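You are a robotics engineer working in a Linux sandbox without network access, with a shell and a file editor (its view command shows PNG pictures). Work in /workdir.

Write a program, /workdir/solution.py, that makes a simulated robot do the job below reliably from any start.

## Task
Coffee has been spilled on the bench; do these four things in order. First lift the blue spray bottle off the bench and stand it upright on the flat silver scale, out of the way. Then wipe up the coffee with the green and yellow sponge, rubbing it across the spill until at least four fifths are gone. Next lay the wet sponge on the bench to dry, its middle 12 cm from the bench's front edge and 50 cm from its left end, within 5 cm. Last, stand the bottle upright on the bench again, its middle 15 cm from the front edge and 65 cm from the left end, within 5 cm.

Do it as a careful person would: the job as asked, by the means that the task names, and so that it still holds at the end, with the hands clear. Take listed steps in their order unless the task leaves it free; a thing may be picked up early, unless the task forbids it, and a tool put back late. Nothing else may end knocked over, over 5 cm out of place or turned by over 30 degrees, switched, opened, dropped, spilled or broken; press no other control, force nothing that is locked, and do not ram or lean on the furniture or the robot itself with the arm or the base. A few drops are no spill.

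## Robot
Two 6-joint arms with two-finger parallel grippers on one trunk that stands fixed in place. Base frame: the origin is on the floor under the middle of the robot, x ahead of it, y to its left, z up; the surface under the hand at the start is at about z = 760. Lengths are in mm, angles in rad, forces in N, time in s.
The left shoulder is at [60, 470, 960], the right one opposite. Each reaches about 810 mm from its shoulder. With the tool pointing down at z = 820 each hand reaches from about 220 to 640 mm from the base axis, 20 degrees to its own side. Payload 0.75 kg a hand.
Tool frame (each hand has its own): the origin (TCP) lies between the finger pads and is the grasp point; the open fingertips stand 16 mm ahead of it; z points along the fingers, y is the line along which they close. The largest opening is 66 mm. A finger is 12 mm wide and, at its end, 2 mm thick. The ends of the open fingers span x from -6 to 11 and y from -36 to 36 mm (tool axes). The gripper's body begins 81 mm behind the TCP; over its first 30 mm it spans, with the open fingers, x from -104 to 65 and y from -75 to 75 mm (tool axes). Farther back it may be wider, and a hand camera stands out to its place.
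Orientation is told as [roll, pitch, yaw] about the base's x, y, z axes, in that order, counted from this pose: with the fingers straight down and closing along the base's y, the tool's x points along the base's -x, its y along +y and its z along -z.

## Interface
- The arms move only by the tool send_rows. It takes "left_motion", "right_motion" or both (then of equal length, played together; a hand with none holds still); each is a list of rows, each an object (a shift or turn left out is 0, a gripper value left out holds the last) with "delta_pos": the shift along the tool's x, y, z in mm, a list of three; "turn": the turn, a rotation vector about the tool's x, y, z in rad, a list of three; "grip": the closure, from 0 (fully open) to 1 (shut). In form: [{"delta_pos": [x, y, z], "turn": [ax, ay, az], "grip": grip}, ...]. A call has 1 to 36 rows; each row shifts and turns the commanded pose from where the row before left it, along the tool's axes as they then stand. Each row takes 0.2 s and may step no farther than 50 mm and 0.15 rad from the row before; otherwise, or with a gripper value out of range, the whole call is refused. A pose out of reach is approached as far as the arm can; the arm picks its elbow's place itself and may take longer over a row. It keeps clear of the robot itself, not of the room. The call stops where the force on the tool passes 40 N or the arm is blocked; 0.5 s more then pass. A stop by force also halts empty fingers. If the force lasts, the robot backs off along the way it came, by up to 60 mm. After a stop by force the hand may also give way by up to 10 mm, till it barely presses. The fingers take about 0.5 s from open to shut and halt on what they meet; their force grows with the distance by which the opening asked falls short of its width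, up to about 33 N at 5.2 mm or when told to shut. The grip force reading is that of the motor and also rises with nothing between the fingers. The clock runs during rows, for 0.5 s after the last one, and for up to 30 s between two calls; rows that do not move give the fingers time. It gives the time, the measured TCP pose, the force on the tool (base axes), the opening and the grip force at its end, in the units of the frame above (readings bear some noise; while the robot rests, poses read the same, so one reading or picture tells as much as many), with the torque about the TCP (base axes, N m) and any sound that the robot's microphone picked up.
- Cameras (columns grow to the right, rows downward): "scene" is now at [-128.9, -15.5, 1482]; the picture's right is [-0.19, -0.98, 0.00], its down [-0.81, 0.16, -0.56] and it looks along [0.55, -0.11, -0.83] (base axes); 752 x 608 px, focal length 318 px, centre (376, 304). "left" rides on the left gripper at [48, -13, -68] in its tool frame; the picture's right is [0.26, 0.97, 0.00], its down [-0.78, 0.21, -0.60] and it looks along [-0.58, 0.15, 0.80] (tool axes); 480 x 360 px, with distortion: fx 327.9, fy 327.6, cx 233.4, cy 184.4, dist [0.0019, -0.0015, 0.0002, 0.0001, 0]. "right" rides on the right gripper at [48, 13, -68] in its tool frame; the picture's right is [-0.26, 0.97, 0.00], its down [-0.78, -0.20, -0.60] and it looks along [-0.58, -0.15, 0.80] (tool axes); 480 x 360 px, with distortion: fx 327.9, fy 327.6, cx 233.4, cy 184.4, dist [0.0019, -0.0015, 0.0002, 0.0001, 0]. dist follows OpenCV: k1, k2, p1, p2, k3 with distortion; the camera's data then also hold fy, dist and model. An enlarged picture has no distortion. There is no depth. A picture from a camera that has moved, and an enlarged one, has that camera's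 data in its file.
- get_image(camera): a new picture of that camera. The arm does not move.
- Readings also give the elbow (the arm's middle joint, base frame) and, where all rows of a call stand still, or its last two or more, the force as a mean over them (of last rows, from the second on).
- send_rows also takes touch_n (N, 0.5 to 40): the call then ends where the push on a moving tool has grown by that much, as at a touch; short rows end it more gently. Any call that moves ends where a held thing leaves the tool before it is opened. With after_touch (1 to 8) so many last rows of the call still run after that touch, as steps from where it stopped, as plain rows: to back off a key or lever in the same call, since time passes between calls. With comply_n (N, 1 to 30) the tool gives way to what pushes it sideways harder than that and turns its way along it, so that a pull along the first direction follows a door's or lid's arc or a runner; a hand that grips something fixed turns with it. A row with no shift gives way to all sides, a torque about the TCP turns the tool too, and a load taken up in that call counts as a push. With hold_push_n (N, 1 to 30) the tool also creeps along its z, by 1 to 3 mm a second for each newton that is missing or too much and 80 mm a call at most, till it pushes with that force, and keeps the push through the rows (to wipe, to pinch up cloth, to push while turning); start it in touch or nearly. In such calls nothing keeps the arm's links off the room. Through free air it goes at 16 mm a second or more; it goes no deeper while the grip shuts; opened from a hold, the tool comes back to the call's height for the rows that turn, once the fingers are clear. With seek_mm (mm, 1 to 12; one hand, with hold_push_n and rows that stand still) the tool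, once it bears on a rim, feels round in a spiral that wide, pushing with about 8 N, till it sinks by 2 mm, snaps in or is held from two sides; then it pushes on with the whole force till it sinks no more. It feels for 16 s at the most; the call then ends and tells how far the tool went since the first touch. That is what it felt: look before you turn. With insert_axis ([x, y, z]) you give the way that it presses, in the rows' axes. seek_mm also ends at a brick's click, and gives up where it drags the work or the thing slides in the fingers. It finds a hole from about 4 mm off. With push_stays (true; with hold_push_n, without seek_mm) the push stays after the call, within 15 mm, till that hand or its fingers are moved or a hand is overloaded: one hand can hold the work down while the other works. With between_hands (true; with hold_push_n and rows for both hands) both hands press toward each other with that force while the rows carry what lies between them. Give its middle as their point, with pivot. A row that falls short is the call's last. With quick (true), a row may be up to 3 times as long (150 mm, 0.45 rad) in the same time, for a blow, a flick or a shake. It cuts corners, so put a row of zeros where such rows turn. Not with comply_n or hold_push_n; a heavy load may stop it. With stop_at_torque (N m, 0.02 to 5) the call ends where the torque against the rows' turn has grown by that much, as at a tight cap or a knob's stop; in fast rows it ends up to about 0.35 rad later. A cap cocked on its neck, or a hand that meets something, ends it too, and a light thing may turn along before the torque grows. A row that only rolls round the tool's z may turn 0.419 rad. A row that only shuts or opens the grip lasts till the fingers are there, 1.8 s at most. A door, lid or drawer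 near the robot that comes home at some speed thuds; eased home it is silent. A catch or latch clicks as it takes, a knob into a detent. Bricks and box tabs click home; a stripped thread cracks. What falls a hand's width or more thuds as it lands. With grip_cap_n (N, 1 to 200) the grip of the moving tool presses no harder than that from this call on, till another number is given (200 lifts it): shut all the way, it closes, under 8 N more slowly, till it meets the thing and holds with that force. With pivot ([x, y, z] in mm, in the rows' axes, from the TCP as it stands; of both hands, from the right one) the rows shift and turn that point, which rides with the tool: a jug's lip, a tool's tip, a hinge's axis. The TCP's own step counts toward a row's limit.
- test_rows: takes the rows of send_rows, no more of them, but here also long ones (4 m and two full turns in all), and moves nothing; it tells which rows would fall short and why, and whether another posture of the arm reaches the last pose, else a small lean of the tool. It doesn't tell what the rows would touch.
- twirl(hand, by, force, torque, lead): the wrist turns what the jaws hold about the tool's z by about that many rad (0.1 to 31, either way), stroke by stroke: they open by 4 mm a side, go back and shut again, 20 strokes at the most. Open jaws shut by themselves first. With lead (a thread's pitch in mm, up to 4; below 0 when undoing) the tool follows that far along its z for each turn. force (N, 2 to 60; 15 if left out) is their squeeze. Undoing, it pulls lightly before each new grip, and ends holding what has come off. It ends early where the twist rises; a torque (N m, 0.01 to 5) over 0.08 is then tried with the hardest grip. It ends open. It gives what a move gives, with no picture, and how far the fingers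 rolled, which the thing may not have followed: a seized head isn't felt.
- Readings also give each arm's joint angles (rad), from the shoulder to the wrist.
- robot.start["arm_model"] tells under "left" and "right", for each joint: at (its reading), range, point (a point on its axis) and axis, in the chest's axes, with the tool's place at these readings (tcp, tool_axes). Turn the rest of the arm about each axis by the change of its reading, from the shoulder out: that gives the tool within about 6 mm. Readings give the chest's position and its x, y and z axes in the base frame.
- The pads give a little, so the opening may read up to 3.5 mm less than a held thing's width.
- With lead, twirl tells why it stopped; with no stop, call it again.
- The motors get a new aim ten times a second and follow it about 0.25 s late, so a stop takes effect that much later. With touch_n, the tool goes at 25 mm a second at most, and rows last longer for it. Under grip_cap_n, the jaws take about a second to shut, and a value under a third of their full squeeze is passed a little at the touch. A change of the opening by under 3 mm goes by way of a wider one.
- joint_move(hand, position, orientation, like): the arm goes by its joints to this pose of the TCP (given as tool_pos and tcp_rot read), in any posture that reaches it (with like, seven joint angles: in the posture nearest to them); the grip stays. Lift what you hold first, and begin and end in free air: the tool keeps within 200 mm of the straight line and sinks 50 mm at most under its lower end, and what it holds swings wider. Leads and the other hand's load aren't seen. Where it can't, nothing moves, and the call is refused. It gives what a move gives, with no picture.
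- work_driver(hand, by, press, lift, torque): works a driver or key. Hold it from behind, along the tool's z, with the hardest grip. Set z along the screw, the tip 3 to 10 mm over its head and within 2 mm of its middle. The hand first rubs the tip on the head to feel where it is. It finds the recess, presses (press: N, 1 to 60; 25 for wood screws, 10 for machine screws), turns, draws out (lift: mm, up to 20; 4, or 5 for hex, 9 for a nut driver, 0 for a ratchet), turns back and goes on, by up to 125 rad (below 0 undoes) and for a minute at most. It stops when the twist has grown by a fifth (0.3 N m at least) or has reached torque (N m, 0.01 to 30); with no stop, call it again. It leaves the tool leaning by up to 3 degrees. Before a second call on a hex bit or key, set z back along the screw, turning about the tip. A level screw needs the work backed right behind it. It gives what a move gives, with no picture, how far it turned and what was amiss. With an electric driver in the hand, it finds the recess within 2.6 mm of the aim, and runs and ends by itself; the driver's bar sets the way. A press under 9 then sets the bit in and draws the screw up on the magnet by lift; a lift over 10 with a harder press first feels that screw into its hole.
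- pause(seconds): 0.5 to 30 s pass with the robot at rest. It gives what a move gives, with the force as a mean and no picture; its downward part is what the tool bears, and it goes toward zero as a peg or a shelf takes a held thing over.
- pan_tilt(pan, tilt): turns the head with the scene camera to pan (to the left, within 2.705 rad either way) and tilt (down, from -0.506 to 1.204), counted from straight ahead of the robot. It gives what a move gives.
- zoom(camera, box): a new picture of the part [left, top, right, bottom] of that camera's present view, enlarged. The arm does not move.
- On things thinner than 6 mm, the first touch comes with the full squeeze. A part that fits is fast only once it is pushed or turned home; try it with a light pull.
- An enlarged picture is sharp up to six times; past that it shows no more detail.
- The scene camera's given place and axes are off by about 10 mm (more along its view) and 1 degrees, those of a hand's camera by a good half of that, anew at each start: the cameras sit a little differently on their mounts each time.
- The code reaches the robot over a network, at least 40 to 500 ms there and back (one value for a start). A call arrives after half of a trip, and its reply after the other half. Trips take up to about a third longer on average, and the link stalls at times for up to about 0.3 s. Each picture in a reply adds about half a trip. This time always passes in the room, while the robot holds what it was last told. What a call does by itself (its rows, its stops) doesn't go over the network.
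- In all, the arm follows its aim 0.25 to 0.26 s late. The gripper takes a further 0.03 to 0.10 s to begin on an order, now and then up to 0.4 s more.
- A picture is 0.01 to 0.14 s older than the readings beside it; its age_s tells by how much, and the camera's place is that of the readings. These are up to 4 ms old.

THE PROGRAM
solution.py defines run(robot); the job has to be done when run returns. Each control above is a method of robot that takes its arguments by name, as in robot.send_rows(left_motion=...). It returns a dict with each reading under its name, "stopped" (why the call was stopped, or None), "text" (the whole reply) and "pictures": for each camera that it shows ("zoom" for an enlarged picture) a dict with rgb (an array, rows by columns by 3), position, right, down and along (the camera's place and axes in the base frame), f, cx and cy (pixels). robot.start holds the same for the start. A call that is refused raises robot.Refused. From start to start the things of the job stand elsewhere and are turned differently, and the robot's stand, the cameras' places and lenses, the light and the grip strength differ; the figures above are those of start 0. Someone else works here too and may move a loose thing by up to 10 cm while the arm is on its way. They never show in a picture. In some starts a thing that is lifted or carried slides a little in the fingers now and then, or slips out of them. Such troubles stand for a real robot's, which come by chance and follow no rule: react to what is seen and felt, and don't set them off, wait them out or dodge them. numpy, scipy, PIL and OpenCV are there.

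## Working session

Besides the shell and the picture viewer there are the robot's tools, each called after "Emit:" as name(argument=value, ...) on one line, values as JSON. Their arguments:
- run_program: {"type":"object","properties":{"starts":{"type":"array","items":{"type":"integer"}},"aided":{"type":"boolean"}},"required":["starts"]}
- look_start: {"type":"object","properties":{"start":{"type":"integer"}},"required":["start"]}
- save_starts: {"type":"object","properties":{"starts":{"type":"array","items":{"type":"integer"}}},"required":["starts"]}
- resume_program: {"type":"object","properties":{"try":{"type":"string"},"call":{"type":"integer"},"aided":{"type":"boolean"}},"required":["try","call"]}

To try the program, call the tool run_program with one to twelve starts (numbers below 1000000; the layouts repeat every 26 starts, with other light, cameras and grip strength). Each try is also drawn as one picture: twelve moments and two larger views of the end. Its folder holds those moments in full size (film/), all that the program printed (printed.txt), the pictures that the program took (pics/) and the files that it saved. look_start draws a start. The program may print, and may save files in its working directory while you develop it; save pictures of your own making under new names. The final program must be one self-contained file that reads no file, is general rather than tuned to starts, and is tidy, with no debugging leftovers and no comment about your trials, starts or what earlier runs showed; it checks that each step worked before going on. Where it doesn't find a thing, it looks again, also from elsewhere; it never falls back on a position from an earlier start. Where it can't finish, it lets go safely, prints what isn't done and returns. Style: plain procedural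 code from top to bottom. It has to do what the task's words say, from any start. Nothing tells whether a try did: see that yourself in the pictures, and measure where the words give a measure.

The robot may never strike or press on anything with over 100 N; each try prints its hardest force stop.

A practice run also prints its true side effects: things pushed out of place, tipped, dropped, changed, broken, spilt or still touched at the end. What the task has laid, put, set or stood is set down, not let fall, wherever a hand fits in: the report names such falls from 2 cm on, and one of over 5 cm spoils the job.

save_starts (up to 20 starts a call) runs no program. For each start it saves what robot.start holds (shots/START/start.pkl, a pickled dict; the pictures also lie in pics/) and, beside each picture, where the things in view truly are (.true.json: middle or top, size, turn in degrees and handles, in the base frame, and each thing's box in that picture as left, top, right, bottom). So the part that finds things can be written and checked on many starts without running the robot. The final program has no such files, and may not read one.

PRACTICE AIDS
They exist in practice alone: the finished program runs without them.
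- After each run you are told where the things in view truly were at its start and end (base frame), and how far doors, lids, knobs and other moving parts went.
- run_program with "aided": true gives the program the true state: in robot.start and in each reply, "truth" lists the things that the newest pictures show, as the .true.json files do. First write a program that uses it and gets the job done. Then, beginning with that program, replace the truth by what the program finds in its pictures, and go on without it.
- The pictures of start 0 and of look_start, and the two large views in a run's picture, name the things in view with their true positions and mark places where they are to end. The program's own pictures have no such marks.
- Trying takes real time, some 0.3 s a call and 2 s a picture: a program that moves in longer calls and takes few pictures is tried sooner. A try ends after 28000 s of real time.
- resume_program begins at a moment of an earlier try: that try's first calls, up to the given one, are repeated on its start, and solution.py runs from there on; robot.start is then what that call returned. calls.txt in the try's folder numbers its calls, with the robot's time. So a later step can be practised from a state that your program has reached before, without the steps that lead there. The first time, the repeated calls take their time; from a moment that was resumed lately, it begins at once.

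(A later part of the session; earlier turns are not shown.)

```bash
cd /workdir && cat src/e_task.py; cat src/z_debug.py; cat lg.sh x.sh ed.py
```

```text
# ---------------------------------------------------------------- planning a grip

def awkwardness(hand, pos, rot, thing, lifting):
    """The arm's strain, plus the bottle's weight far out on the arm, or a sponge arm's nearness to the scale."""
    if thing is BOTTLE:
        excess = (np.linalg.norm((pos - SHOULDER[hand])[:2]) - (610 if lifting else 645)) / 30
    else:
        wrist = SHOULDER[hand] + wrist_from_shoulder(hand, pos, rot)
        arm = np.r_[np.linspace(pos, wrist, 3), np.linspace(wrist, SHOULDER[hand], 12)]
        excess = (170 - np.linalg.norm((arm - known["scale"][0])[:, :2], axis=1).min()) / 40
    return strain(hand, pos, rot) + max(excess, 0) ** 2


def plan_grip(thing, pos, rot, destinations, finals=np.radians(np.arange(-180, 180, 15))):
    """The easiest way to grip the thing across its y axis and carry it to the destinations.

    Gives its cost, the hand, the tool's turn from the thing (0 or pi), its lean and its heading at the destinations.
    """
    best = (np.inf,)
    height = BENCH_Z + thing["carried at"]
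    for hand, flip, lean in itertools.product(SHOULDER, (0.0, np.pi), np.linspace(0, thing["most lean"], 9)):
        heading = heading_of(rot[:, 0]) + flip
        start = np.r_[pos[:2], height], attitude(heading, lean)
        first = awkwardness(hand, *start, thing, True)
        grip_cost = 0.6 * lean / thing["most lean"] + 0.3 * known["failed"].count((hand, flip, lean))
        if abs(wrap(heading - outward(hand, pos))) > np.radians(110) or first + grip_cost > best[0]:
            continue
        for final in finals[abs(wrap(finals - outward(hand, destinations[0]))) < np.pi / 2]:
            ends = [(np.r_[place[:2], height], attitude(final, lean)) for place in destinations]
            way = [awkwardness(hand, *between(start, end, share), thing, False) for end in ends for share in (0.3, 0.7, 1.0)]
            turning = 0.07 * abs(wrap(final - heading)) + 0.03 * abs(wrap(final - outward(hand, destinations[0])))
            best = min(best, (max(first, *way) + grip_cost + turning, hand, flip, lean, final))
    return best


def grip_pose(pos, rot, grip, flip, lean):
    """The point at which the thing is held, and the tool's rotation then."""
    return pos + tilt_of(rot).T @ rot @ grip, rot @ attitude(flip, lean)


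def put_back(robot, hand):
    """Sets down what the fingers still hold, where it was last on the bench or the scale."""
    if "rest" in known and 8 < readings[hand + "_opening"] < 63:
        pos, rot = tool_pose(hand)
        move(robot, hand, np.r_[known["rest"][:2], pos[2]], rot, 10.0)
        lower_till_borne(robot, hand, 120)


def let_go(robot):
    """Sets down whatever a hand holds, opens it and parks it."""
    for hand in SHOULDER:
        if np.linalg.norm(tool_pose(hand)[0] - PARK[hand]) > 30:
            for action in (put_back, release, park):
                try:
                    action(robot, hand)
                except (RuntimeError, robot.Refused) as trouble:
                    print(f"While letting go: {trouble}")
    known.pop("rest", None)
    known.pop("sponge grip", None)


# ---------------------------------------------------------------- the bottle

def bottle_viewpoint(hand, pos, grip_heading):
    """A tool pose, short of the bottle and over its top, from which the hand camera sees all of it aslant."""
    headings = outward(hand, pos) + np.radians(np.arange(-60, 61, 10))
    views = [(pos + about_z(heading) @ (-150, 0, 262), attitude(heading, np.radians(18))) for heading in headings]
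    aslant = abs(wrap(headings - grip_heading)) - 0.5 - 0.2 * (len(known["failed"]) % 3)
    costs = np.array([strain(hand, *view) for view in views]) + 0.2 * abs(aslant)
    return views[np.argmin(costs)]


def take_bottle(robot, hand, seen, flip, lean):
    """Grips the flat sides of the bottle's head; gives the bottle's pose as the scene camera then has it."""
    travel(robot, hand, *bottle_viewpoint(hand, seen[0], heading_of(seen[1][:, 0]) + flip))
    pos, rot = measure(robot, hand, BOTTLE, *seen, FROM_AFAR)
    tcp, tool = grip_pose(pos, rot, BOTTLE_GRIP, flip, lean)
    near = tcp + tool @ (35, 0, -55 - 30 * np.sin(lean))
    if near[2] < pos[2] + 245:
        move(robot, hand, np.r_[near[:2], pos[2] + 262], tool, 25.0)
    move(robot, hand, near, tool, 20.0)
    pos, rot = measure(robot, hand, BOTTLE, pos, rot, FROM_NEAR)
    # From behind, little shows but the collar, and the bottle seems farther off than it is.
    tcp, tool = grip_pose(pos, rot, BOTTLE_GRIP - (0 if flip else 14, 0, 0), flip, lean)
    move(robot, hand, tcp, tool, 12.0, within=4.0)
    if not 19 < set_grip(robot, hand, 1.0, grip_cap_n=200) < 29:
        raise RuntimeError("the fingers missed the bottle's head")
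    known["rest"] = tool_pose(hand)[0]
    guess = np.r_[(pos - known["biases"][-1])[:2], seen[0][2]], tilt_of(rot).T @ rot
    seen = sight_bottle(robot, hand, *guess, GRIPPED) or (seen[0], guess[1])
    known["biases"].append(pos - seen[0])
    return seen


def bottle_in_hand(robot, hand, held, standing):
    """The pose of the bottle that stood at `standing` when the tool, at the pose `held`, took it."""
    if readings[hand + "_opening"] < 15:
        raise RuntimeError("the bottle slipped out of the fingers")
    pos, rot = tool_pose(hand)
    turn = about_z(Rotation.from_matrix(rot @ held[1].T).as_rotvec()[2])
    expected = standing[0] + pos - held[0], turn @ standing[1]
    return sight_bottle(robot, hand, *expected, HANGING) or expected


def carry_bottle(robot, seen, place, plan):
    """Takes the bottle and stands it on the place (both as the scene camera has them)."""
    if plan[0] == np.inf:
        raise RuntimeError("neither arm reaches the bottle")
    _, hand, flip, lean, final = plan
    known["grip"] = hand, flip, lean
    standing = take_bottle(robot, hand, seen, flip, lean)
    held = tool_pose(hand)
    rise = BENCH_Z + CARRY_HEIGHT - standing[0][2]
    move(robot, hand, held[0] + 12 * UP, held[1], 10.0)
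    move(robot, hand, held[0] + rise * UP, held[1], 10.0, within=5.0)
    if bottle_in_hand(robot, hand, held, standing)[0][2] < BENCH_Z + CARRY_HEIGHT - 16:
        raise RuntimeError("the bottle slid in the fingers")

    tool = about_z(wrap(final - heading_of(standing[1][:, 0]) - flip)) @ held[1]
    move(robot, hand, held[0] + np.r_[(place - standing[0])[:2], rise], tool, 20.0)
    known["rest"] = tool_pose(hand)[0]
    pos, rot = bottle_in_hand(robot, hand, held, standing)
    if rot[2, 2] < np.cos(0.16):
        tcp, tool = tool_pose(hand)
        move(robot, hand, tcp + max(place[2] + 20 - pos[2], 0) * UP, tilt_of(rot).T @ tool, 10.0)
        pos, rot = bottle_in_hand(robot, hand, held, standing)
    tcp, tool = tool_pose(hand)
    move(robot, hand, tcp + place + 8 * UP - pos, tool, 8.0)
    lower_till_borne(robot, hand, 70)
    del known["rest"]
    release(robot, hand)
    park(robot, hand)


# ---------------------------------------------------------------- the sponge

# The sponge is as wide as the open fingers, so they roll in: one goes down beside it and nudges it
# till the other clears its far side. Each entry is roll, shift across and height over the final pose.
ROLL_IN = ((0.28, 7.5, 43), (0.28, 7.5, 22), (0.28, -3.0, 22), (0.21, -4.5, 20), (0.14, -6.0, 17.5), (0.07, -7.5, 15), (0.0, -9.0, 12))


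def roll_in_poses(tips, tool, side):
    """The tool's poses as it rolls in, with the finger on that side (1 or -1) first."""
    across = side * tool[:, 1]
    rolled = [Rotation.from_rotvec(roll * np.cross(UP, across)).as_matrix() @ tool for roll, _, _ in ROLL_IN]
    return [(tips + shift * across + height * UP - rot @ FINGERTIPS, rot) for rot, (_, shift, height) in zip(rolled, ROLL_IN)]


def straddle_sponge(robot, hand, pos, rot, flip, lean):
    """Brings the open fingers down on both sides of the sponge; gives its pose then."""
    tips, tool = grip_pose(pos, rot, SPONGE_GRIP, flip, lean)
    nearer = np.sign(tool[:, 1] @ (SHOULDER[hand] - tips))
    side = min((nearer, -nearer), key=lambda side: max(strain(hand, *roll_in_poses(tips, tool, side)[1]), 0.3))
    move(robot, hand, *roll_in_poses(tips + 4 * UP, tool, side)[0], 12.0)
    pos, rot = measure(robot, hand, SPONGE, pos, rot, FROM_NEAR)
    tips, tool = grip_pose(pos, rot, SPONGE_GRIP, flip, lean)
    for pose in roll_in_poses(tips, tool, side):
        move(robot, hand, *pose, 5.0, within=2.5)
    pos, rot = measure(robot, hand, SPONGE, pos + ROLL_IN[-1][1] * side * tool[:, 1], rot, FROM_NEAR)
    tips = grip_pose(pos, rot, SPONGE_GRIP, flip, lean)[0]
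    if abs((tips - tool_pose(hand)[0]) @ tool[:, 1]) > 3.5:
        raise RuntimeError("the fingers are not round the sponge")
    move(robot, hand, tips - tool @ FINGERTIPS, tool, 4.0, within=3.0)
    return pos, rot


def take_sponge(robot, destinations):
    """Grips the sponge across its width and lifts it.

    Notes the hand, the TCP's offset from the lying sponge as the scene camera has it, and the rotation to work with.
    """
    seen = find_sponge(robot)
    plan = plan_grip(SPONGE, *seen, destinations)
    if plan[0] == np.inf:
        raise RuntimeError("neither arm reaches the sponge")
    _, hand, flip, lean, final = plan
    known["grip"] = hand, flip, lean
    grips = [grip_pose(seen[0] + known["biases"][-1], seen[1], SPONGE_GRIP, flip, share * lean) for share in (1, 0.5, 0)]
    views = [(tips + tool @ (25, 0, -130), tool) for tips, tool in grips]
    travel(robot, hand, *min(views, key=lambda view: max(strain(hand, *view), 0.3)))
    pos, rot = measure(robot, hand, SPONGE, *seen, FROM_AFAR)
    bias = pos - seen[0]
    known["biases"].append(bias)
    if np.linalg.norm(known["biases"][:-1] - bias, axis=1).min() > 22:
        raise RuntimeError("the sponge is not where it was seen")

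    pos, rot = straddle_sponge(robot, hand, pos, rot, flip, lean)
    set_grip(robot, hand, 1.0, grip_cap_n=7)
    held, tool = tool_pose(hand)
    known["rest"] = held
    known["sponge grip"] = hand, held - np.r_[(pos - bias)[:2], BENCH_Z], about_z(wrap(final - heading_of(rot[:, 0]) - flip)) @ tool
    move(robot, hand, held + SPONGE_LIFT * UP, tool, 12.0)
    check_sponge(hand)


def check_sponge(hand):
    if not 34 < readings[hand + "_opening"] < 63:
        raise RuntimeError("the sponge is not properly in the fingers")


def move_sponge(robot, place, height, step):
    """Moves the held sponge to this height over a place on the bench."""
    hand, offset, tool = known["sponge grip"]
    move(robot, hand, place + offset + height * UP, tool, step)
    known["rest"] = tool_pose(hand)[0]
    check_sponge(hand)


def strokes_over(patch):
    """Places for the sponge's middle that rub it to and fro across the whole patch."""
    low, high = np.percentile(patch, (1, 99), axis=0)
    along = (high - low)[0] / 2 + 8
    aside = max((high - low)[1] / 2 - SPONGE_HALF[1], 4)
    corners = [(1, 1), (-1, 1), (1, 0), (-1, -1), (1, -1), (-1, 0), (0, 0)]
    return [(low + high) / 2 + (x * along, y * aside, 0) for x, y in corners]


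# ---------------------------------------------------------------- the four steps
# Each looks first. It gives True if its work is seen to be done, and else does it and gives False.

def bottle_to_scale(robot):
    known["scale"] = middle, rot = find_scale(robot)
    pan = middle + PAN_BEHIND_MIDDLE * rot[:, 0]
    seen = find_bottle(robot)
    if np.linalg.norm(seen[0] - pan) < 30:
        return True
    # If one arm is hard put to go all the way, the bottle is first stood beside the scale, within easy reach of both.
    beside = np.r_[pan[:2], BENCH_Z] + rot @ (15, np.copysign(SCALE_HALF[1] + 63, seen[0][1] - pan[1]), 0)
    direct = plan_grip(BOTTLE, *seen, [pan])
    first_leg = plan_grip(BOTTLE, *seen, [beside], np.radians([-90, 90]))
    if first_leg[0] + 0.5 < direct[0] and np.linalg.norm(seen[0] - beside) > 15:
        carry_bottle(robot, seen, beside, first_leg)
    else:
        carry_bottle(robot, seen, pan, direct)
    return False


def wipe_spill(robot):
    if "spill" not in known:
        known["spill"], known["wipes"] = find_spill(robot), 0
    spill, aside = known["spill"], bench_place(*SPONGE_PLACE)
    coffee = coffee_left(robot, spill)
    if known["wipes"] and len(coffee) < 0.06 * len(spill):
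        return True
    strokes = strokes_over(coffee if known["wipes"] else spill)
    if "sponge grip" not in known:
        take_sponge(robot, [spill.mean(axis=0), strokes[1], strokes[4], aside])
    press = min(3 + 2.5 * known["wipes"], 9)
    move_sponge(robot, strokes[0], SPONGE_LIFT, 25.0)
    move_sponge(robot, strokes[0], -press, 6.0)
    for place in strokes[1:]:
        move_sponge(robot, place, -press, 14.0)
    known["wipes"] += 1
    move_sponge(robot, strokes[-1], SPONGE_LIFT, 10.0)
    move_sponge(robot, aside + (0, 20, 0), SPONGE_LIFT, 25.0)
    return False


def lay_sponge(robot):
    place = bench_place(*SPONGE_PLACE)
    if "sponge grip" not in known:
        if np.linalg.norm(find_sponge(robot)[0] - place) < 28:
            return True
        take_sponge(robot, [place])
    move_sponge(robot, place, SPONGE_LIFT, 25.0)
    move_sponge(robot, place, -1, 6.0)
    hand = known.pop("sponge grip")[0]
    del known["rest"]
    release(robot, hand)
    park(robot, hand)
    return False


def bottle_to_bench(robot):
    place = bench_place(*BOTTLE_PLACE)
    seen = find_bottle(robot)
    if np.linalg.norm(seen[0] - place) < 25:
        return True
    carry_bottle(robot, seen, place, plan_grip(BOTTLE, *seen, [place]))
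    return False


def survey(robot):
    for hand in SHOULDER:
        park(robot, hand)
    known["bench"] = find_bench(robot)
    return True


STEPS = (
    ("find the bench", survey),
    ("stand the bottle on the scale", bottle_to_scale),
    ("wipe up the coffee", wipe_spill),
    ("lay the sponge in its place", lay_sponge),
    ("stand the bottle in its place", bottle_to_bench),
)


def complete(robot, step):
    """Repeats a step till it is seen to be done; after any trouble the hands let go and it starts afresh."""
    known.update(grip=None, failed=[])
    for _ in range(8):
        try:
            if step(robot):
                return True
        except (RuntimeError, robot.Refused) as trouble:
            print(f"Starting afresh, as {trouble}")
            known["failed"].append(known["grip"])
            let_go(robot)
    return False


def run(robot):
    readings.update(robot.start)
    known.clear()
    known.update(arms=robot.start["arm_model"], biases=[np.zeros(3)])
    for number, (_, step) in enumerate(STEPS):
        if not complete(robot, step):
            let_go(robot)
            print("Not done: " + "; ".join(name for name, _ in STEPS[number:]))
            return
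    print("All four steps are done.")


# ======== debug tail
import pickle as _pk, time as _time, traceback as _tb
np.set_printoptions(precision=1, suppress=True, linewidth=200)
_log = open("log.txt", "w"); _fits = []; _truth = {}; _calls = [0]
def _p(*a):
    _print(f"[{readings.get('clock', 0):6.1f} c{_calls[0]}]", *a, file=_log, flush=True)
_print = print
def print(*a):
    _p("PRINT", *a); _print(*[str(x)[:110] for x in a])
def _fmt(v):
    if isinstance(v, np.ndarray) and v.shape == (3, 3): return f"<yaw {np.degrees(heading_of(v[:, 0])):.1f} z {np.degrees(v[:2, 2])}>"
    if isinstance(v, np.ndarray) and v.ndim == 2: return f"<{len(v)} mean {v.mean(axis=0) if len(v) else 0}>"
    if isinstance(v, (tuple, list)): return "(" + ", ".join(_fmt(x) for x in v) + ")"
    if isinstance(v, float): return f"{v:.2f}"
    if isinstance(v, dict): return "{..}"
    return str(v)
def _wrap(name, extra=None):
    if name not in globals(): return
    f = globals()[name]
    def g(*a, **k):
        try: r = f(*a, **k)
        except Exception as e:
            _p(name, "RAISED", repr(e), _keep(a, k, None) if name in ("measure", "find_bottle", "find_sponge") and _last[0] else ""); raise
        x = extra(a, k, r) if extra else ""
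        if x is not None: _p(name, "" if r is None else "-> " + _fmt(r), x)
        return r
    globals()[name] = g
def _meas(a, k, r):
    if r is None: return ""
    pos, rot = tool_pose(a[1])
    return f"d {r[0] - a[3]} in tool {(r[0] + (206 if a[2] is BOTTLE else 32) * UP - pos) @ rot}"
_agreement = agreement; _last = [None]; _lastargs = [None]
def agreement(pic, thing, pos, rot):
    r = _agreement(pic, thing, pos, rot); _last[0] = (pic, thing, pos, rot, r); return r
_refine = refine
def refine(pic, thing, pos, rot, spread, *a):
    _lastargs[0] = (pos, rot, spread); return _refine(pic, thing, pos, rot, spread, *a)
def _keep(a, k, r):
    pic, thing, pos, rot, q = _last[0]
    im = np.ascontiguousarray(pic["rgb"][:, :, ::-1])
    if "unhidden" in pic: im[..., 2] = np.maximum(im[..., 2], 70 * (1 - pic["unhidden"]))
    for c, o in outlines(pic, thing, pos, rot): cv2.polylines(im, [np.round(o * 16).astype(np.int32)], True, (255, 0, 255), 1, cv2.LINE_AA, 4)
    n = len(_fits); cv2.imwrite(f"fit_{n:02d}.jpg", im); _fits.append(0)
    t = _truth.get("glass cleaner bottle" if thing is BOTTLE else "bench sponge"); e = ""
    _pk.dump(dict(pic={x: y for x, y in pic.items() if x != "colours"}, thing=thing["name"], args=_lastargs[0], fit=(pos, rot), truth=t, readings={x: y for x, y in readings.items() if x not in ("pictures", "truth", "text")}), open(f"fit_{n:02d}.pkl", "wb"))
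    if t and r is not None: e = f"err {r[0] + (r[1] @ (8.5, 0, 112.5) if thing is BOTTLE and 'unhidden' not in pic else 8.5 * r[1][:, 0] + 112.5 * UP if thing is BOTTLE else 16 * UP) - t['centre']}" + (f" tilt {t['tilt']}" if t.get("tilt") else "")
    return f"fit{n} q {np.round(q * 100)} {e}"
for _n in ("find_bench", "find_scale", "plan_grip", "find_spill", "coffee_left", "lower_till_borne", "let_go"): _wrap(_n)
def _moved(a, k, r):
    pos, rot = tool_pose(a[1]); return f"{a[1][0]} at {pos} err {pos - a[2]} rot {np.degrees(Rotation.from_matrix(rot @ a[3].T).magnitude()):.1f} w {np.linalg.norm(wrist_from_shoulder(a[1], pos, rot)):.0f} F {np.round(readings[a[1] + '_wrist_force'])} op {readings[a[1] + '_opening']}"
_wrap("send", lambda a, k, r: None)
_wrap("set_grip", lambda a, k, r: f"{tool_pose(a[1])[0]} {readings[a[1] + '_finger_force']}"); _wrap("move", _moved); _wrap("measure", lambda a, k, r: _meas(a, k, r) + " " + _keep(a, k, r)); _wrap("find_bottle", _keep); _wrap("find_sponge", _keep)
_wrap("sight_bottle", lambda a, k, r: ("" if r is None else f"d {r[0] - a[2]} ") + _keep(a, k, r))
class _Spy:
    def __init__(s, r): s.r = r
    def __getattr__(s, n):
        v = getattr(s.r, n)
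        if n in ("start", "Refused"): return v
        def g(**k):
            _calls[0] += 1
            r = v(**k)
            for t in r.get("truth") or []: _truth[t["name"]] = t
            return r
        return g
_run = run
def run(robot):
    try: _run(_Spy(robot))
    except Exception: _p(_tb.format_exc()); _print("CRASH")
#!/bin/sh
sed 's/RuntimeError//; s/ \+/ /g; s/\[ /[/g; s/\. / /g; s/\.\]/]/g; s/ \]/]/g; s/stopped in row/row/; s/the force on the tool passed its limit/FORCE/; s/ z \[0 0\]//; s/-0\b\([^.]\)/0\1/g; s/; the commanded pose.*//; s/(the readings are.*//' /workdir/runs/$1/log.txt | grep -v "find_bench" | cut -c1-175
#!/bin/sh
cd /workdir; cat src/a_head.py src/b_vision.py src/c_motion.py src/d_look.py src/e_task.py "$@" src/z_debug.py > solution.py
def sub(p,a,b):
    p='/workdir/src/'+p; s=open(p).read(); assert s.count(a)==1,(p,a,s.count(a)); open(p,'w').write(s.replace(a,b))
def cut(p,a,b,new):
    p='/workdir/src/'+p; s=open(p).read(); i=s.index(a); j=s.index(b,i) if b else len(s); open(p,'w').write(s[:i]+new+s[j:])
```

```bash
cd /workdir && ls runs | tail -8; ./lg.sh 019_start10 | head -90
```

```text
017_start19
017_start2
018_start19
019_start1
019_start10
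019_start13
019_start19
019_start3
[3.5 c1] move l at [308.9 449.8 1069.5] err [-1.1 -0.2 -0.5] rot 0.6 w 398 F [11 -2 6] op 66.0
[5.2 c2] move r at [325.3 -111.3 1044.9] err [0.9 1.5 -5.1] rot 0.5 w 533 F [14 19 5] op 66.0
[14.2 c4] move r at [308.2 -502.4 1071.3] err [-1.8 -2.4 1.3] rot 1.8 w 399 F [-8 2 -6] op 66.0
[15.6 c7] find_scale -> ([412.5 -137.5 778], <yaw 0.0>) 
[15.6 c9] find_bottle -> ([494.9 27.1 760], <yaw 175.4>) fit0 q [88 83] err [7.4 12.8 0.5]
[15.6 c9] plan_grip -> (6.18, left, 3.14, 1.33, -0.79) 
[15.6 c9] plan_grip -> (0.96, left, 3.14, 1.16, -1.57) 
[25.3 c10] move l at [373.4 113.7 1017.5] err [0.6 -0.5 -4.5] rot 0.8 w 485 F [-9 13 -4] op 66.0
[25.3 c11] measure -> ([489.8 23.5 756.7], <yaw 173.6 z [1.8 -0.9]>) d [-5 -3.5 -3.3] in tool [-123.9 -6.1 96.4] fit1 q [75 83] err [2.4 9.5 -2.6]
[29.9 c12] move l at [399.7 32.3 1014.4] err [0.9 -1.4 -4.3] rot 0.6 w 470 F [-4 15 0] op 66.0
[31.5 c13] move l at [399.2 32.2 967] err [0.4 -1.5 -4.4] rot 1.0 w 457 F [0 -3 6] op 66.0
[31.5 c14] measure -> ([506.3 33.3 759.6], <yaw 175.4 z [0.6 -1.4]>) d [16.5 9.8 2.9] in tool [-43.7 13.9 96.8] fit2 q [62 81] err [18.8 19 0.2]
[39.8 c18] move l at [504.2 33.3 969.7] err [-0.1 -0.2 -0.9] rot 0.2 w 507 F [6 -10 -6] op 66.0
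[41.4 c19] set_grip -> 23.90 [503.9 32.3 970.9] 22.9
[41.4 c20] sight_bottle -> ([495.9 32.8 760], <yaw 175.4 z [0 0]>) d [-10.4 -0.6 0] fit3 q [0 98] err [8.4 16.4 -0.5] tilt 1
[43.1 c21] move l at [502.7 32.2 970.6] err [-1.2 -0.1 -12.3] rot 1.1 w 508 F [2 -2 -9] op 23.9
[46.6 c23] move l at [503.6 32.8 1013.4] err [-0.3 0.5 0.5] rot 0.5 w 517 F [12 -18 -8] op 23.7
[46.6 c24] sight_bottle -> ([499.1 32.9 804.4], <yaw 175.9 z [-0.8 0.1]>) d [3.5 -0.4 1.9] fit4 q [0 95] err [8.7 14.5 0.7] tilt 2
[50.4 c25] move RAISED ('the left arm fell short of its aim') 
[50.4 c25] PRINT Starting afresh, as the left arm fell short of its aim
[52.0 c26] move l at [500.8 35.6 1029.9] err [-3.1 3.3 11.3] rot 1.3 w 459 F [-7 3 0] op 23.7
[53.4 c27] move l at [501.1 36.4 1029.9] err [0.3 0.8 5] rot 0.3 w 458 F [1 0 -3] op 23.7
[54.7 c28] move l at [500.4 35.6 1029.8] err [-0.4 0 4.9] rot 0.2 w 458 F [-2 -1 0] op 23.7
[55.9 c29] move l at [500.8 36 1025.4] err [0 0.4 0.6] rot 0.3 w 458 F [0 1 -1] op 23.7
[57.6 c30] move l at [501.7 37 1018.5] err [0.9 1.4 -1.9] rot 0.1 w 455 F [-1 -3 0] op 23.7
[58.8 c31] move l at [499.8 37.5 1008.3] err [-1 1.9 -5.2] rot 0.3 w 451 F [0 -2 0] op 23.7
[60.0 c32] move l at [500.2 34.8 1003.4] err [-0.6 -0.8 0.1] rot 0.3 w 451 F [0 -1 2] op 23.7
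[61.2 c33] move l at [497.8 35.8 992.1] err [-3 0.2 -6.3] rot 0.9 w 447 F [-1 -3 1] op 23.7
[62.7 c34] move l at [501 38.6 981.3] err [0.2 3 -5.8] rot 0.7 w 445 F [2 -3 1] op 23.7
[63.9 c35] move l at [499 35.3 972.2] err [-1.8 -0.3 -4.1] rot 0.4 w 443 F [3 -1 2] op 23.7
[65.1 c36] move l at [498.9 34.2 967.4] err [-1.9 -1.4 0.2] rot 0.6 w 442 F [0 0 4] op 23.7
[66.3 c37] move l at [501.5 35.5 966.9] err [0.7 -0.1 4.5] rot 1.4 w 442 F [2 -2 6] op 23.7
[67.5 c38] move l at [500.3 34.2 967] err [-0.5 -1.4 5.1] rot 0.9 w 442 F [-2 -3 7] op 23.7
[67.5 c38] lower_till_borne 
[68.9 c39] set_grip -> 66.00 [501.3 36.1 961.1] 0.1
[70.9 c40] move l at [456.5 80.8 997.3] err [-0.9 -0.7 -2.2] rot 0.4 w 388 F [9 -12 -5] op 66.0
[72.4 c41] move l at [455.4 81.7 1046.7] err [-1.1 0.9 -3.3] rot 0.7 w 405 F [4 1 -7] op 66.0
[73.7 c42] move RAISED ('the left arm fell short of its aim') 
[73.7 c42] PRINT While letting go: the left arm fell short of its aim
[73.7 c42] let_go 
[73.7 c43] find_scale -> ([412.5 -137.5 778], <yaw 0.0>) 
[73.7 c45] find_bottle -> ([508.3 33.2 760], <yaw 131.9>) fit5 q [81 79] err [8.6 12.5 0.5]
[73.7 c45] plan_grip -> (6.16, left, 3.14, 1.33, -1.31) 
[73.7 c45] plan_grip -> (0.91, left, 3.14, 0.83, -1.57) 
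[77.1 c46] move RAISED ('the left arm fell short of its aim') 
[77.1 c46] PRINT Starting afresh, as the left arm fell short of its aim
[78.3 c47] set_grip -> 66.00 [451.3 89 1044.8] 0.1
[80.1 c48] move RAISED ('the left arm fell short of its aim') 
[80.1 c48] PRINT While letting go: the left arm fell short of its aim
[80.1 c48] let_go 
[80.1 c49] find_scale -> ([412.5 -137.5 778], <yaw 0.0>) 
[80.1 c51] find_bottle -> ([508.1 33.4 760], <yaw 132.1>) fit6 q [84 79] err [8.4 12.7 0.5]
[80.1 c51] plan_grip -> (6.16, left, 3.14, 1.33, -1.31) 
[80.1 c51] plan_grip -> (1.03, left, 3.14, 0.99, -1.57) 
[85.6 c52] move l at [382.8 121.3 1018.1] err [-1.3 3.5 -3.9] rot 0.6 w 486 F [-10 12 -5] op 66.0
[85.6 c53] measure -> ([501.8 29.9 757.9], <yaw 133.8 z [1.2 -1.5]>) d [-6.3 -3.5 -2.1] in tool [-126.6 -9.3 96.5] fit7 q [71 83] err [1.9 9.1 -1.3]
[89.7 c54] move l at [440.7 92.8 1019.3] err [-0.3 -0.5 -0.6] rot 0.4 w 411 F [0 -2 6] op 66.0
[91.3 c55] move l at [441.1 92.9 984.6] err [0.1 -0.4 -1.5] rot 0.2 w 398 F [2 -1 6] op 66.0
[91.3 c56] measure -> ([507.6 28.4 755.1], <yaw 133.1 z [2.7 -2.1]>) d [5.9 -1.6 -2.9] in tool [-33.8 3.5 89.4] fit8 q [83 76] err [7.8 7.6 -3.9]
[96.1 c57] move l at [506.9 31.1 964.3] err [0.6 1.3 -1.8] rot 0.3 w 482 F [-13 10 -1] op 66.0
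[97.7 c58] set_grip -> 23.70 [506.8 30.5 964.7] 23.4
[97.7 c59] sight_bottle -> ([507.2 35.6 760], <yaw 133.2 z [0 0]>) d [10 7.8 0] fit9 q [93 82] err [6.4 13.8 -0.5]
[99.4 c60] move l at [506.5 31.1 964.9] err [-0.3 0.6 -11.8] rot 1.1 w 485 F [-4 2 -12] op 23.7
[103.1 c62] move l at [507.5 31.3 1006.3] err [0.7 0.8 -0.4] rot 0.2 w 496 F [7 -5 -12] op 23.7
[103.1 c63] sight_bottle -> ([510.6 37.1 802.6], <yaw 133.6 z [-0.6 -0.4]>) d [2.7 0.8 1] fit10 q [94 82] err [7.7 14.3 1.1] tilt 1
[106.9 c64] move l at [444.8 7.3 1019.9] err [-0.3 1.9 13.2] rot 1.5 w 520 F [-19 13 -8] op 23.7
[106.9 c65] sight_bottle -> ([451.9 19.7 810.7], <yaw 89.7 z [-1.7 -1.6]>) d [6.7 7.3 -4.5] fit11 q [96 77] err [6 15.2 3.4] tilt 2
[110.2 c66] move l at [440.2 -1.5 979.7] err [1.8 0.4 2.5] rot 0.3 w 509 F [3 -1 1] op 23.7
[111.4 c67] move l at [439.7 -2 975.4] err [-0.5 -0.5 0.7] rot 0.1 w 508 F [3 -1 1] op 23.7
[112.7 c68] move l at [439.8 -2.6 974] err [-0.4 -1.1 3.6] rot 0.4 w 507 F [1 -1 4] op 23.7
[113.9 c69] move l at [441.2 -2.1 974] err [1 -0.6 5] rot 0.9 w 506 F [2 0 8] op 23.7
[113.9 c69] lower_till_borne 
[116.1 c70] set_grip -> 66.00 [441.3 -1.7 973.4] 0.1
[118.1 c71] move l at [440.9 49.4 1017] err [-0.2 -0.2 -4.5] rot 0.2 w 491 F [14 -11 -2] op 66.0
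[119.3 c72] move l at [441.2 51.3 1047.4] err [0.3 1.9 -2.6] rot 0.3 w 502 F [0 -1 -8] op 66.0
[125.4 c73] move l at [306.2 450.9 1074.2] err [-3.8 0.9 4.2] rot 1.5 w 398 F [0 -1 -7] op 66.0
[125.4 c74] find_scale -> ([412.5 -137.5 778], <yaw 0.0>) 
[125.4 c76] find_bottle -> ([451 7.8 760], <yaw 87.4>) fit12 q [89 77] err [6.4 12.3 0.5]
[125.4 c76] plan_grip -> (0.68, right, 0.00, 1.16, 1.57) 
[125.4 c76] plan_grip -> (0.65, left, 3.14, 1.33, -1.57) 
[133.2 c77] move r at [332.8 -90.4 1016.4] err [-4.5 -0.4 -5.6] rot 1.2 w 479 F [-9 -14 -5] op 66.0
[133.2 c78] measure -> ([451 -9.6 758.2], <yaw 82.6 z [1.3 -1.4]>) d [0 -17.4 -1.8] in tool [-120.3 -14.8 92.4] fit13 q [77 73] err [7.1 -5.2 -1.1]
[138.4 c79] move r at [439.2 -94.6 1017.9] err [-0.5 1.9 -2.3] rot 0.7 w 429 F [-15 -8 0] op 66.0
[140.0 c80] move r at [441.5 -93.6 969] err [1.8 2.9 0.9] rot 0.5 w 417 F [4 1 6] op 66.0
[140.0 c81] measure -> ([464.3 -4.8 762.5], <yaw 82.6 z [1.2 -2.9]>) d [13.3 4.8 4.2] in tool [-33.9 -11.9 84.4] fit14 q [90 66] err [20.3 -0.4 3.4]
[147.6 c85] move r at [463.1 -15.7 971.1] err [0.4 1 -2.4] rot 0.1 w 474 F [17 12 -6] op 66.0
[149.1 c86] set_grip -> 25.10 [462.4 -15.9 971.5] 22.8
[149.1 c87] sight_bottle -> ([456.3 7.8 760], <yaw 82.7 z [0 0]>) d [-7.5 5.4 0] fit15 q [83 78] err [7.4 12.3 -0.5] tilt 2
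[151.0 c88] move r at [460.8 -17 972] err [-1.6 -1.1 -11.5] rot 1.0 w 473 F [0 0 -8] op 24.4
[153.2 c89] move r at [462.9 -16 1008.7] err [0.5 -0.1 -4.8] rot 0.9 w 483 F [-1 1 -16] op 23.9
```

```bash
cd /workdir && ./lg.sh 019_start1 | head -90; ls runs/019_start1; cat exp/st.py exp/e7.py
```

```text
[1.4 c1] move l at [332.8 112.6 1044.7] err [0.9 -1 -5.3] rot 0.6 w 536 F [1 0 -10] op 66.0
[8.5 c2] move l at [309 452.3 1071] err [-1 2.3 1] rot 1.7 w 398 F [13 -2 4] op 66.0
[11.8 c3] move r at [309.2 -499.6 1068.2] err [-0.8 0.4 -1.8] rot 0.8 w 397 F [11 -1 7] op 66.0
[13.2 c6] find_scale -> ([361.2 -314.6 778], <yaw -0.7 z [0 0]>) 
[13.2 c8] find_bottle -> ([433.8 -103.4 760], <yaw 112.1>) fit0 q [86 81] err [8.6 -14.5 0.5]
[13.2 c8] plan_grip -> (0.66, right, 0.00, 0.99, 1.83) 
[13.2 c8] plan_grip -> (0.66, right, 0.00, 1.16, 1.57) 
[23.0 c9] move r at [418.3 -253.6 1016.6] err [-1 -0.9 -5.4] rot 0.9 w 460 F [-13 -7 -6] op 66.0
[23.0 c10] measure -> ([430.9 -76.9 759.4], <yaw 111.3 z [-0.9 0.1]>) d [-2.9 26.5 -0.6] in tool [-153.8 4.3 101.6] fit1 q [81 72] err [5.8 12 -0.2]
[27.0 c11] move r at [463.7 -154 1017.4] err [2.4 1.4 -4] rot 0.5 w 518 F [-19 -5 -3] op 66.0
[28.3 c12] move r at [463 -153.4 984.5] err [1.7 2 -0.8] rot 0.4 w 508 F [3 1 5] op 66.0
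[28.3 c13] measure -> ([427.5 -77.7 759.2], <yaw 111.4 z [-0.9 0.5]>) d [-3.4 -0.8 -0.2] in tool [-29.7 5.4 80.4] fit2 q [93 64] err [2.4 11.3 -0.5]
[34.9 c17] move r at [432.2 -89.3 968.6] err [0.3 -0.5 -1.6] rot 0.4 w 502 F [1 2 -9] op 66.0
[36.3 c18] set_grip -> 23.90 [432.3 -89.4 970.3] 28.1
[36.3 c19] sight_bottle -> ([437.8 -103.6 760], <yaw 111.7 z [0 0]>) d [10.3 -26 0] fit3 q [92 81] err [10.7 -14.7 -0.5] tilt 1
[37.8 c20] move r at [431.5 -90.6 971.7] err [-0.8 -1.2 -10.6] rot 1.0 w 503 F [-3 0 -8] op 23.9
[39.9 c21] move r at [434.1 -90.3 1008.8] err [1.8 -0.9 -3.5] rot 0.7 w 515 F [0 1 -15] op 23.9
[39.9 c22] sight_bottle -> ([437.6 -106.4 798.1], <yaw 111.3 z [0.6 0.6]>) d [-2 -1.9 -0.4] fit4 q [90 82] err [7.5 -15.5 -0.5] tilt 1
[44.4 c23] move r at [372.7 -301.8 1021.3] err [-1 -1.2 9] rot 1.5 w 391 F [16 2 -7] op 23.9
[44.4 c24] sight_bottle -> ([378.6 -316.6 811.4], <yaw 106.7 z [-0.2 -0.8]>) d [0.4 -0.6 0.4] fit5 q [96 72] err [9.2 -19.4 -2] tilt 2
[46.5 c25] move r at [371 -300.4 1004.4] err [-2.3 -0.4 8.5] rot 1.7 w 380 F [1 -1 1] op 23.9
[47.6 c26] move r at [369.8 -300 997.6] err [-1.2 0.4 -1.8] rot 0.3 w 377 F [3 -1 2] op 23.9
[48.7 c27] move r at [369.2 -300.6 991.4] err [-1.8 -0.2 -1.2] rot 0.6 w 375 F [2 0 2] op 23.9
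[49.7 c28] move r at [370.4 -299.8 985.9] err [-0.6 0.6 -0.5] rot 0.7 w 371 F [0 -2 4] op 23.9
[50.8 c29] move r at [370.8 -297.6 985.7] err [-0.2 2.8 4.8] rot 1.0 w 371 F [-14 -2 6] op 23.9
[51.9 c30] move r at [371.7 -297.5 985.3] err [0.7 2.9 4.6] rot 1.0 w 371 F [-14 2 10] op 23.9
[51.9 c30] lower_till_borne 
[53.1 c31] set_grip -> 65.60 [372.9 -301.4 977.7] 0.2
[55.0 c32] move r at [384.1 -352 1024.6] err [-0.5 1.6 0.3] rot 0.3 w 403 F [-1 2 -9] op 65.6
[56.0 c33] move r at [385.2 -353.8 1049.6] err [1.1 -1.8 -0.4] rot 0.2 w 416 F [2 0 -9] op 65.6
[63.3 c34] move r at [307.6 -500.7 1072.1] err [-2.4 -0.7 2.1] rot 0.5 w 399 F [-10 0 -10] op 65.6
[63.3 c35] find_scale -> ([361.2 -314.6 778], <yaw -0.7 z [0 0]>) 
[63.3 c37] find_bottle -> ([378 -308 778], <yaw 105.4>) fit6 q [93 63] err [4.8 -18.8 0.5]
[63.3 c39] find_spill -> <3606 mean [314.6 -114.8 760]> 
[63.3 c40] coffee_left -> <3598 mean [314.6 -114.7 760]> 
[63.3 c42] find_sponge -> ([402.8 121.9 760], <yaw 51.7>) fit7 q [100 64] err [8.8 -10.1 0]
[63.3 c42] plan_grip -> (1.08, left, 3.14, 0.70, -1.31) 
[75.0 c43] move l at [440.3 237.5 1047.9] err [1.2 -1.3 -2.1] rot 0.6 w 537 F [-21 6 -8] op 66.0
[79.5 c44] move l at [455 225.9 850.6] err [-1.2 -2.5 -3.1] rot 0.9 w 501 F [-8 4 4] op 66.0
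[79.5 c45] measure -> ([384 132.5 761], <yaw 47.8 z [-0.7 1.3]>) d [-18.8 10.6 1] in tool [-52.2 4.2 119.8] fit8 q [90 75] err [-10 0.5 1]
[83.6 c46] move l at [398.4 130.8 826.2] err [0.4 -0.9 -6] rot 0.5 w 529 F [-21 11 3] op 66.0
[83.6 c47] measure -> ([393.7 129.7 764.4], <yaw 46.7 z [-0.9 1.3]>) d [9.7 -2.8 3.4] in tool [16 5.1 25.1] fit9 q [99 0] err [-0.3 -2.3 4.4]
[89.2 c51] move l at [407.8 130 831.1] err [0.2 1.4 -0.5] rot 0.1 w 538 F [3 -2 -7] op 66.0
[92.7 c53] move l at [409.2 127.7 811.4] err [1.6 -0.9 0.8] rot 0.7 w 538 F [-2 1 5] op 66.0
[95.6 c55] move l at [400.7 137.1 809.8] err [0.7 1.3 -0.5] rot 0.2 w 529 F [-4 2 -8] op 66.0
[97.1 c56] move l at [399.2 137.1 809.5] err [1 -0.4 1] rot 0.4 w 518 F [20 -13 -8] op 66.0
[98.6 c57] move l at [395.4 140.2 807.2] err [-1.1 1 1.1] rot 0.5 w 501 F [20 -12 -8] op 66.0
[99.8 c58] move l at [393.5 140.3 805.6] err [-1.2 -0.6 2] rot 0.4 w 489 F [18 -11 -7] op 66.0
[104.4 c62] move l at [392.9 143.5 802.6] err [0 1 2] rot 0.3 w 477 F [-15 9 4] op 66.0
[104.4 c63] measure -> ([386.4 140.1 765.4], <yaw 46.6 z [-1.7 1.5]>) d [-0.8 4.3 1.3] in tool [-2 -2.6 8.4] fit10 q [89 87] err [0.4 2.1 3.4]
[106.9 c64] move l at [391.5 144.8 791.2] err [-0.6 -2 1.3] rot 0.4 w 475 F [0 -1 7] op 66.0
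[109.3 c65] set_grip -> 50.30 [391.1 145.7 789.2] 4.3
[111.1 c66] move l at [390 147.5 806.6] err [-1.1 1.8 -6.6] rot 0.5 w 475 F [9 -6 -8] op 41.4
[115.0 c67] move l at [337.3 -89.9 816.6] err [3.6 3.2 3.4] rot 0.9 w 497 F [-8 16 6] op 32.2
[115.0 c67] PRINT Starting afresh, as the sponge is not properly in the fingers
[116.0 c68] move l at [337.4 -90.2 816.8] err [0.1 -0.3 0.2] rot 0.1 w 497 F [-8 14 5] op 32.2
[117.1 c69] move l at [337.7 -91.2 811.9] err [0.3 -1 0.1] rot 0.3 w 497 F [-5 8 6] op 32.3
[118.2 c70] move l at [339.9 -90.8 808.3] err [2.5 -0.6 1.4] rot 1.0 w 497 F [2 -3 6] op 32.3
[119.2 c71] move l at [338.5 -91.4 805.7] err [1.1 -1.2 2.4] rot 0.3 w 498 F [-10 16 7] op 32.3
[120.3 c72] move l at [338 -92.2 803.3] err [0.6 -2 2.6] rot 0.5 w 498 F [-3 5 6] op 32.3
[121.3 c73] move l at [338.6 -91.1 800.3] err [1.2 -0.9 2] rot 0.4 w 497 F [-2 6 7] op 32.3
[122.4 c74] move l at [338.4 -91.1 797.5] err [1 -0.9 2.2] rot 0.3 w 497 F [3 -2 9] op 32.3
[123.5 c75] move l at [338.4 -90.7 794.6] err [1 -0.5 2.1] rot 0.5 w 497 F [1 5 9] op 32.3
[124.5 c76] move l at [338.7 -91.5 792] err [1.3 -1.3 2.4] rot 0.2 w 498 F [-9 14 11] op 32.4
[125.6 c77] move l at [338.8 -92.5 791.1] err [1.4 -2.3 4.1] rot 0.6 w 498 F [4 -3 12] op 32.4
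[126.7 c78] move l at [338.4 -92.1 789.3] err [1 -1.9 3.2] rot 1.0 w 497 F [6 -6 12] op 32.4
[126.7 c78] lower_till_borne 
[127.9 c79] set_grip -> 65.80 [332.4 -90 779] 0.1
[129.8 c80] move l at [321.6 -50.5 820.8] err [0.1 4.1 -13.7] rot 1.8 w 460 F [9 -15 -10] op 66.0
[132.9 c81] move l at [322.9 -48.2 1046.1] err [1.3 2.3 -3.9] rot 0.5 w 520 F [0 1 -9] op 66.0
[138.6 c82] move l at [306.6 451.9 1071.8] err [-3.4 1.9 1.8] rot 1.9 w 397 F [-11 -1 -9] op 66.0
[138.6 c82] let_go 
[138.6 c83] coffee_left -> <2630 mean [320.5 -114.4 760]> 
[147.2 c100] find_sponge RAISED ('the sponge was not found') fit11 q [54 7] 
[147.2 c100] PRINT Starting afresh, as the sponge was not found
[147.2 c100] let_go 
[147.2 c101] coffee_left -> <2723 mean [320.2 -113.6 760]> 
[160.3 c118] find_sponge RAISED ('the sponge was not found') fit12 q [54 7] 
[160.3 c118] PRINT Starting afresh, as the sponge was not found
[160.3 c118] let_go 
[160.3 c119] coffee_left -> <2698 mean [320.3 -113.5 760]> 
[173.6 c136] find_sponge RAISED ('the sponge was not found') fit13 q [54 6] 
[173.6 c136] PRINT Starting afresh, as the sponge was not found
[173.6 c136] let_go 
[173.6 c137] coffee_left -> <2698 mean [320.3 -113.5 760]> 
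[186.1 c155] find_sponge RAISED ('the sponge was not found') fit14 q [54 7] 
[186.1 c155] PRINT Starting afresh, as the sponge was not found
[186.1 c155] let_go 
[186.1 c156] coffee_left -> <2689 mean [320.3 -113.5 760]> 
[198.9 c174] find_sponge RAISED ('the sponge was not found') fit15 q [54 6] 
calls.txt
film
film.png
fit_00.jpg
fit_00.pkl
fit_01.jpg
fit_01.pkl
fit_02.jpg
fit_02.pkl
fit_03.jpg
fit_03.pkl
fit_04.jpg
fit_04.pkl
fit_05.jpg
fit_05.pkl
fit_06.jpg
fit_06.pkl
fit_07.jpg
fit_07.pkl
fit_08.jpg
fit_08.pkl
fit_09.jpg
fit_09.pkl
fit_10.jpg
fit_10.pkl
fit_11.jpg
fit_11.pkl
fit_12.jpg
fit_12.pkl
fit_13.jpg
fit_13.pkl
fit_14.jpg
fit_14.pkl
fit_15.jpg
fit_15.pkl
fit_16.jpg
fit_16.pkl
fit_17.jpg
fit_17.pkl
log.txt
pics
printed.txt
solution.py
START = {'stopped': None, 'clock': 0.0, 'left_tool_pos': [380.2, 248.0, 1026.7], 'left_tcp_rot': [0.005, 0.01, -0.002], 'left_wrist_force': [0.5, -0.8, -0.7], 'left_wrist_torque': [0.01, 0.04, 0.02], 'left_opening': 65.9, 'left_finger_force': 0.1, 'left_joint angles': [0.606, 0.112, 0.0, 1.541, 0.002, 1.499, 0.604], 'left_elbow': [136.0, 416.9, 1251.2], 'right_tool_pos': [349.4, -52.4, 994.9], 'right_tcp_rot': [-0.012, 0.009, 0.0], 'right_wrist_force': [-0.1, 0.9, 0.6], 'right_wrist_torque': [0.02, -0.03, 0.02], 'right_opening': 65.9, 'right_finger_force': 0.1, 'right_joint angles': [0.965, 0.567, 0.0, 0.958, 0.002, 1.632, 0.963], 'right_elbow': [180.1, -295.9, 1181.0], 'chest position': [-0.1, 0.0, 960.1], 'chest axes': [[1.0, -0.0002, 0.0], [0.0002, 1.0, 0.0], [0.0, 0.0, 1.0]], 'head pan, tilt': [-0.178, 0.934], 'arm_model': {'left': {'at': [0.60545, 0.11257, 0.0, 1.54147, 0.00192, 1.49906, 0.60371], 'range': [[-3.05433, 3.05433], [-1.81514, 1.22173], [0.0, 0.0], [0.03491, 3.10669], [-3.05433, 3.05433], [-1.8326, 2.19911], [-3.05433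, 3.05433]], 'point': [[60.0, 470.0, -48.0], [60.0, 470.0, 0.0], [60.0, 470.0, 0.0], [136.4, 417.1, 291.4], [300.2, 303.7, 274.8], [382.2, 247.0, 266.5], [381.1, 247.5, 161.7]], 'axis': [[0.0, 0.0, -1.0], [0.5692, 0.8222, 0.0], [0.0, 0.0, 0.0], [0.5692, 0.8222, 0.0], [-0.8194, 0.5672, 0.0831], [0.569, 0.8223, -0.0018], [0.0105, -0.0051, 0.9999]], 'slides': [False, False, False, False, False, False, False], 'tcp': [380.1, 248.0, 66.7], 'tool_axes': [[-1.0, 0.0009, 0.0097], [0.0009, 1.0, 0.005], [-0.0097, 0.0051, -0.9999]]}, 'right': {'at': [0.96447, 0.56776, 0.0, 0.95819, 0.00122, 1.63188, 0.9629], 'range': [[-3.05433, 3.05433], [-1.81514, 1.22173], [0.0, 0.0], [0.03491, 3.10669], [-3.05433, 3.05433], [-1.8326, 2.19911], [-3.05433, 3.05433]], 'point': [[60.0, -470.0, -48.1], [60.0, -470.0, 0.0], [60.0, -470.0, 0.0], [180.5, -296.2, 220.9], [294.4, -132.0, 229.9], [351.3, -49.9, 234.4], [350.3, -51.2, 129.7]], 'axis': [[0.0, 0.0, 1.0], [-0.8217, 0.5699, 0.0], [0.0, 0.0, 0.0], [-0.8217, 0.5699, 0.0], [0.5693, 0.8209, 0.0449], [-0.8218, 0.5698, 0.0012], [-0.0102, -0.0125, -0.9999]], 'slides': [False, False, False, False, False, False, False], 'tcp': [349.4, -52.4, 34.7], 'tool_axes': [[-1.0, -0.0008, 0.0094], [-0.0009, 0.9999, -0.0125], [-0.0094, -0.0125, -0.9999]]}}}
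def snap(robot, hand, pos, rot, tag):
    pic = hand_picture(robot, hand); tcp, tool = tool_pose(hand)
    found, r = refine(pic, SPONGE, tcp + tilt_of(rot) @ (pos - tcp), rot, FROM_NEAR, (22, 60, 130))
    agreement(pic, SPONGE, found, r); k = _keep((), {}, None)
    tips = [((tcp + tool @ (2, s * 33, 16)) - found) @ r for s in (1, -1)]
    t = _truth.get("bench sponge")
    _p(tag, "tips in sponge frame", tips, "tilt", np.degrees(r[:2, 2]), "yaw", np.degrees(heading_of(r[:, 0])), k, t["centre"], t["top_z"])
    zoom_on(robot, pos, 90)
def run(robot):
    readings.update(START); known["arms"] = START["arm_model"]
    readings.update(robot.pause(seconds=0.5)); known["scene"] = robot.get_image(camera="scene")["pictures"]["scene"]
    hand = "left"; flip, lean = 0.0, 0.35
    pos, rot = np.array([373.5, 202.8, 758.8]), Rotation.from_rotvec(np.radians([-1.3, 1.1, 0])).as_matrix() @ about_z(np.radians(41.2))
    pos, rot = measure(robot, hand, SPONGE, pos, rot, FROM_NEAR)
    snap(robot, hand, pos, rot, "near")
    tips, tool = grip_pose(pos, rot, SPONGE_GRIP, flip, lean)
    side = -tool[:, 1] * np.sign(tool[:, 1] @ (SHOULDER[hand] - tips))
    for roll, across, height in ((0.28, 7.5, 42), (0.28, 7.5, 22), (0.28, -2.5, 22), (0.19, -4.0, 18.7), (0.1, -5.5, 15.3), (0.0, -7.0, 12), (0.0, -7.5, 6), (0.0, -8.0, 0)):
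        rolled = Rotation.from_rotvec(roll * np.cross(UP, side)).as_matrix() @ tool
        move(robot, hand, tips + across * side + height * UP - rolled @ FINGERTIPS, rolled, 10.0 if height > 30 else 5.0, within=3.0)
        snap(robot, hand, pos + min(across, 0) * side, rot, f"{roll} {across} {height}")
```

```bash
cd /workdir && sed -n 20,50p runs/019_start10/calls.txt | cut -c1-420; ls runs/019_start10/pics | head -40
```

```text
20 41.7 s zoom
21 43.1 s send_rows
22 45.4 s send_rows
23 46.6 s send_rows
24 46.8 s zoom
25 50.4 s send_rows
26 52.0 s send_rows
27 53.4 s send_rows
28 54.7 s send_rows
29 55.9 s send_rows
30 57.6 s send_rows
31 58.8 s send_rows
32 60.0 s send_rows
33 61.2 s send_rows
34 62.7 s send_rows
35 63.9 s send_rows
36 65.1 s send_rows
37 66.3 s send_rows
38 67.5 s send_rows
39 68.9 s send_rows
40 70.9 s send_rows
41 72.4 s send_rows
42 73.7 s send_rows
43 73.9 s get_image
44 74.6 s get_image
45 75.1 s zoom
46 77.1 s send_rows
47 78.3 s send_rows
48 80.1 s send_rows
49 80.4 s get_image
50 81.2 s get_image
000_left.json
000_left.png
000_right.json
000_right.png
000_scene.json
000_scene.png
008_scene.json
008_scene.png
009_scene.json
009_scene.png
010_scene.json
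010_scene.png
011_zoom.json
011_zoom.png
014_left.json
014_left.png
018_left.json
018_left.png
025_zoom.json
025_zoom.png
030_zoom.json
030_zoom.png
054_scene.json
054_scene.png
055_scene.json
055_scene.png
056_zoom.json
056_zoom.png
061_scene.json
061_scene.png
062_scene.json
062_scene.png
063_zoom.json
063_zoom.png
065_left.json
065_left.png
069_left.json
069_left.png
073_zoom.json
073_zoom.png
```

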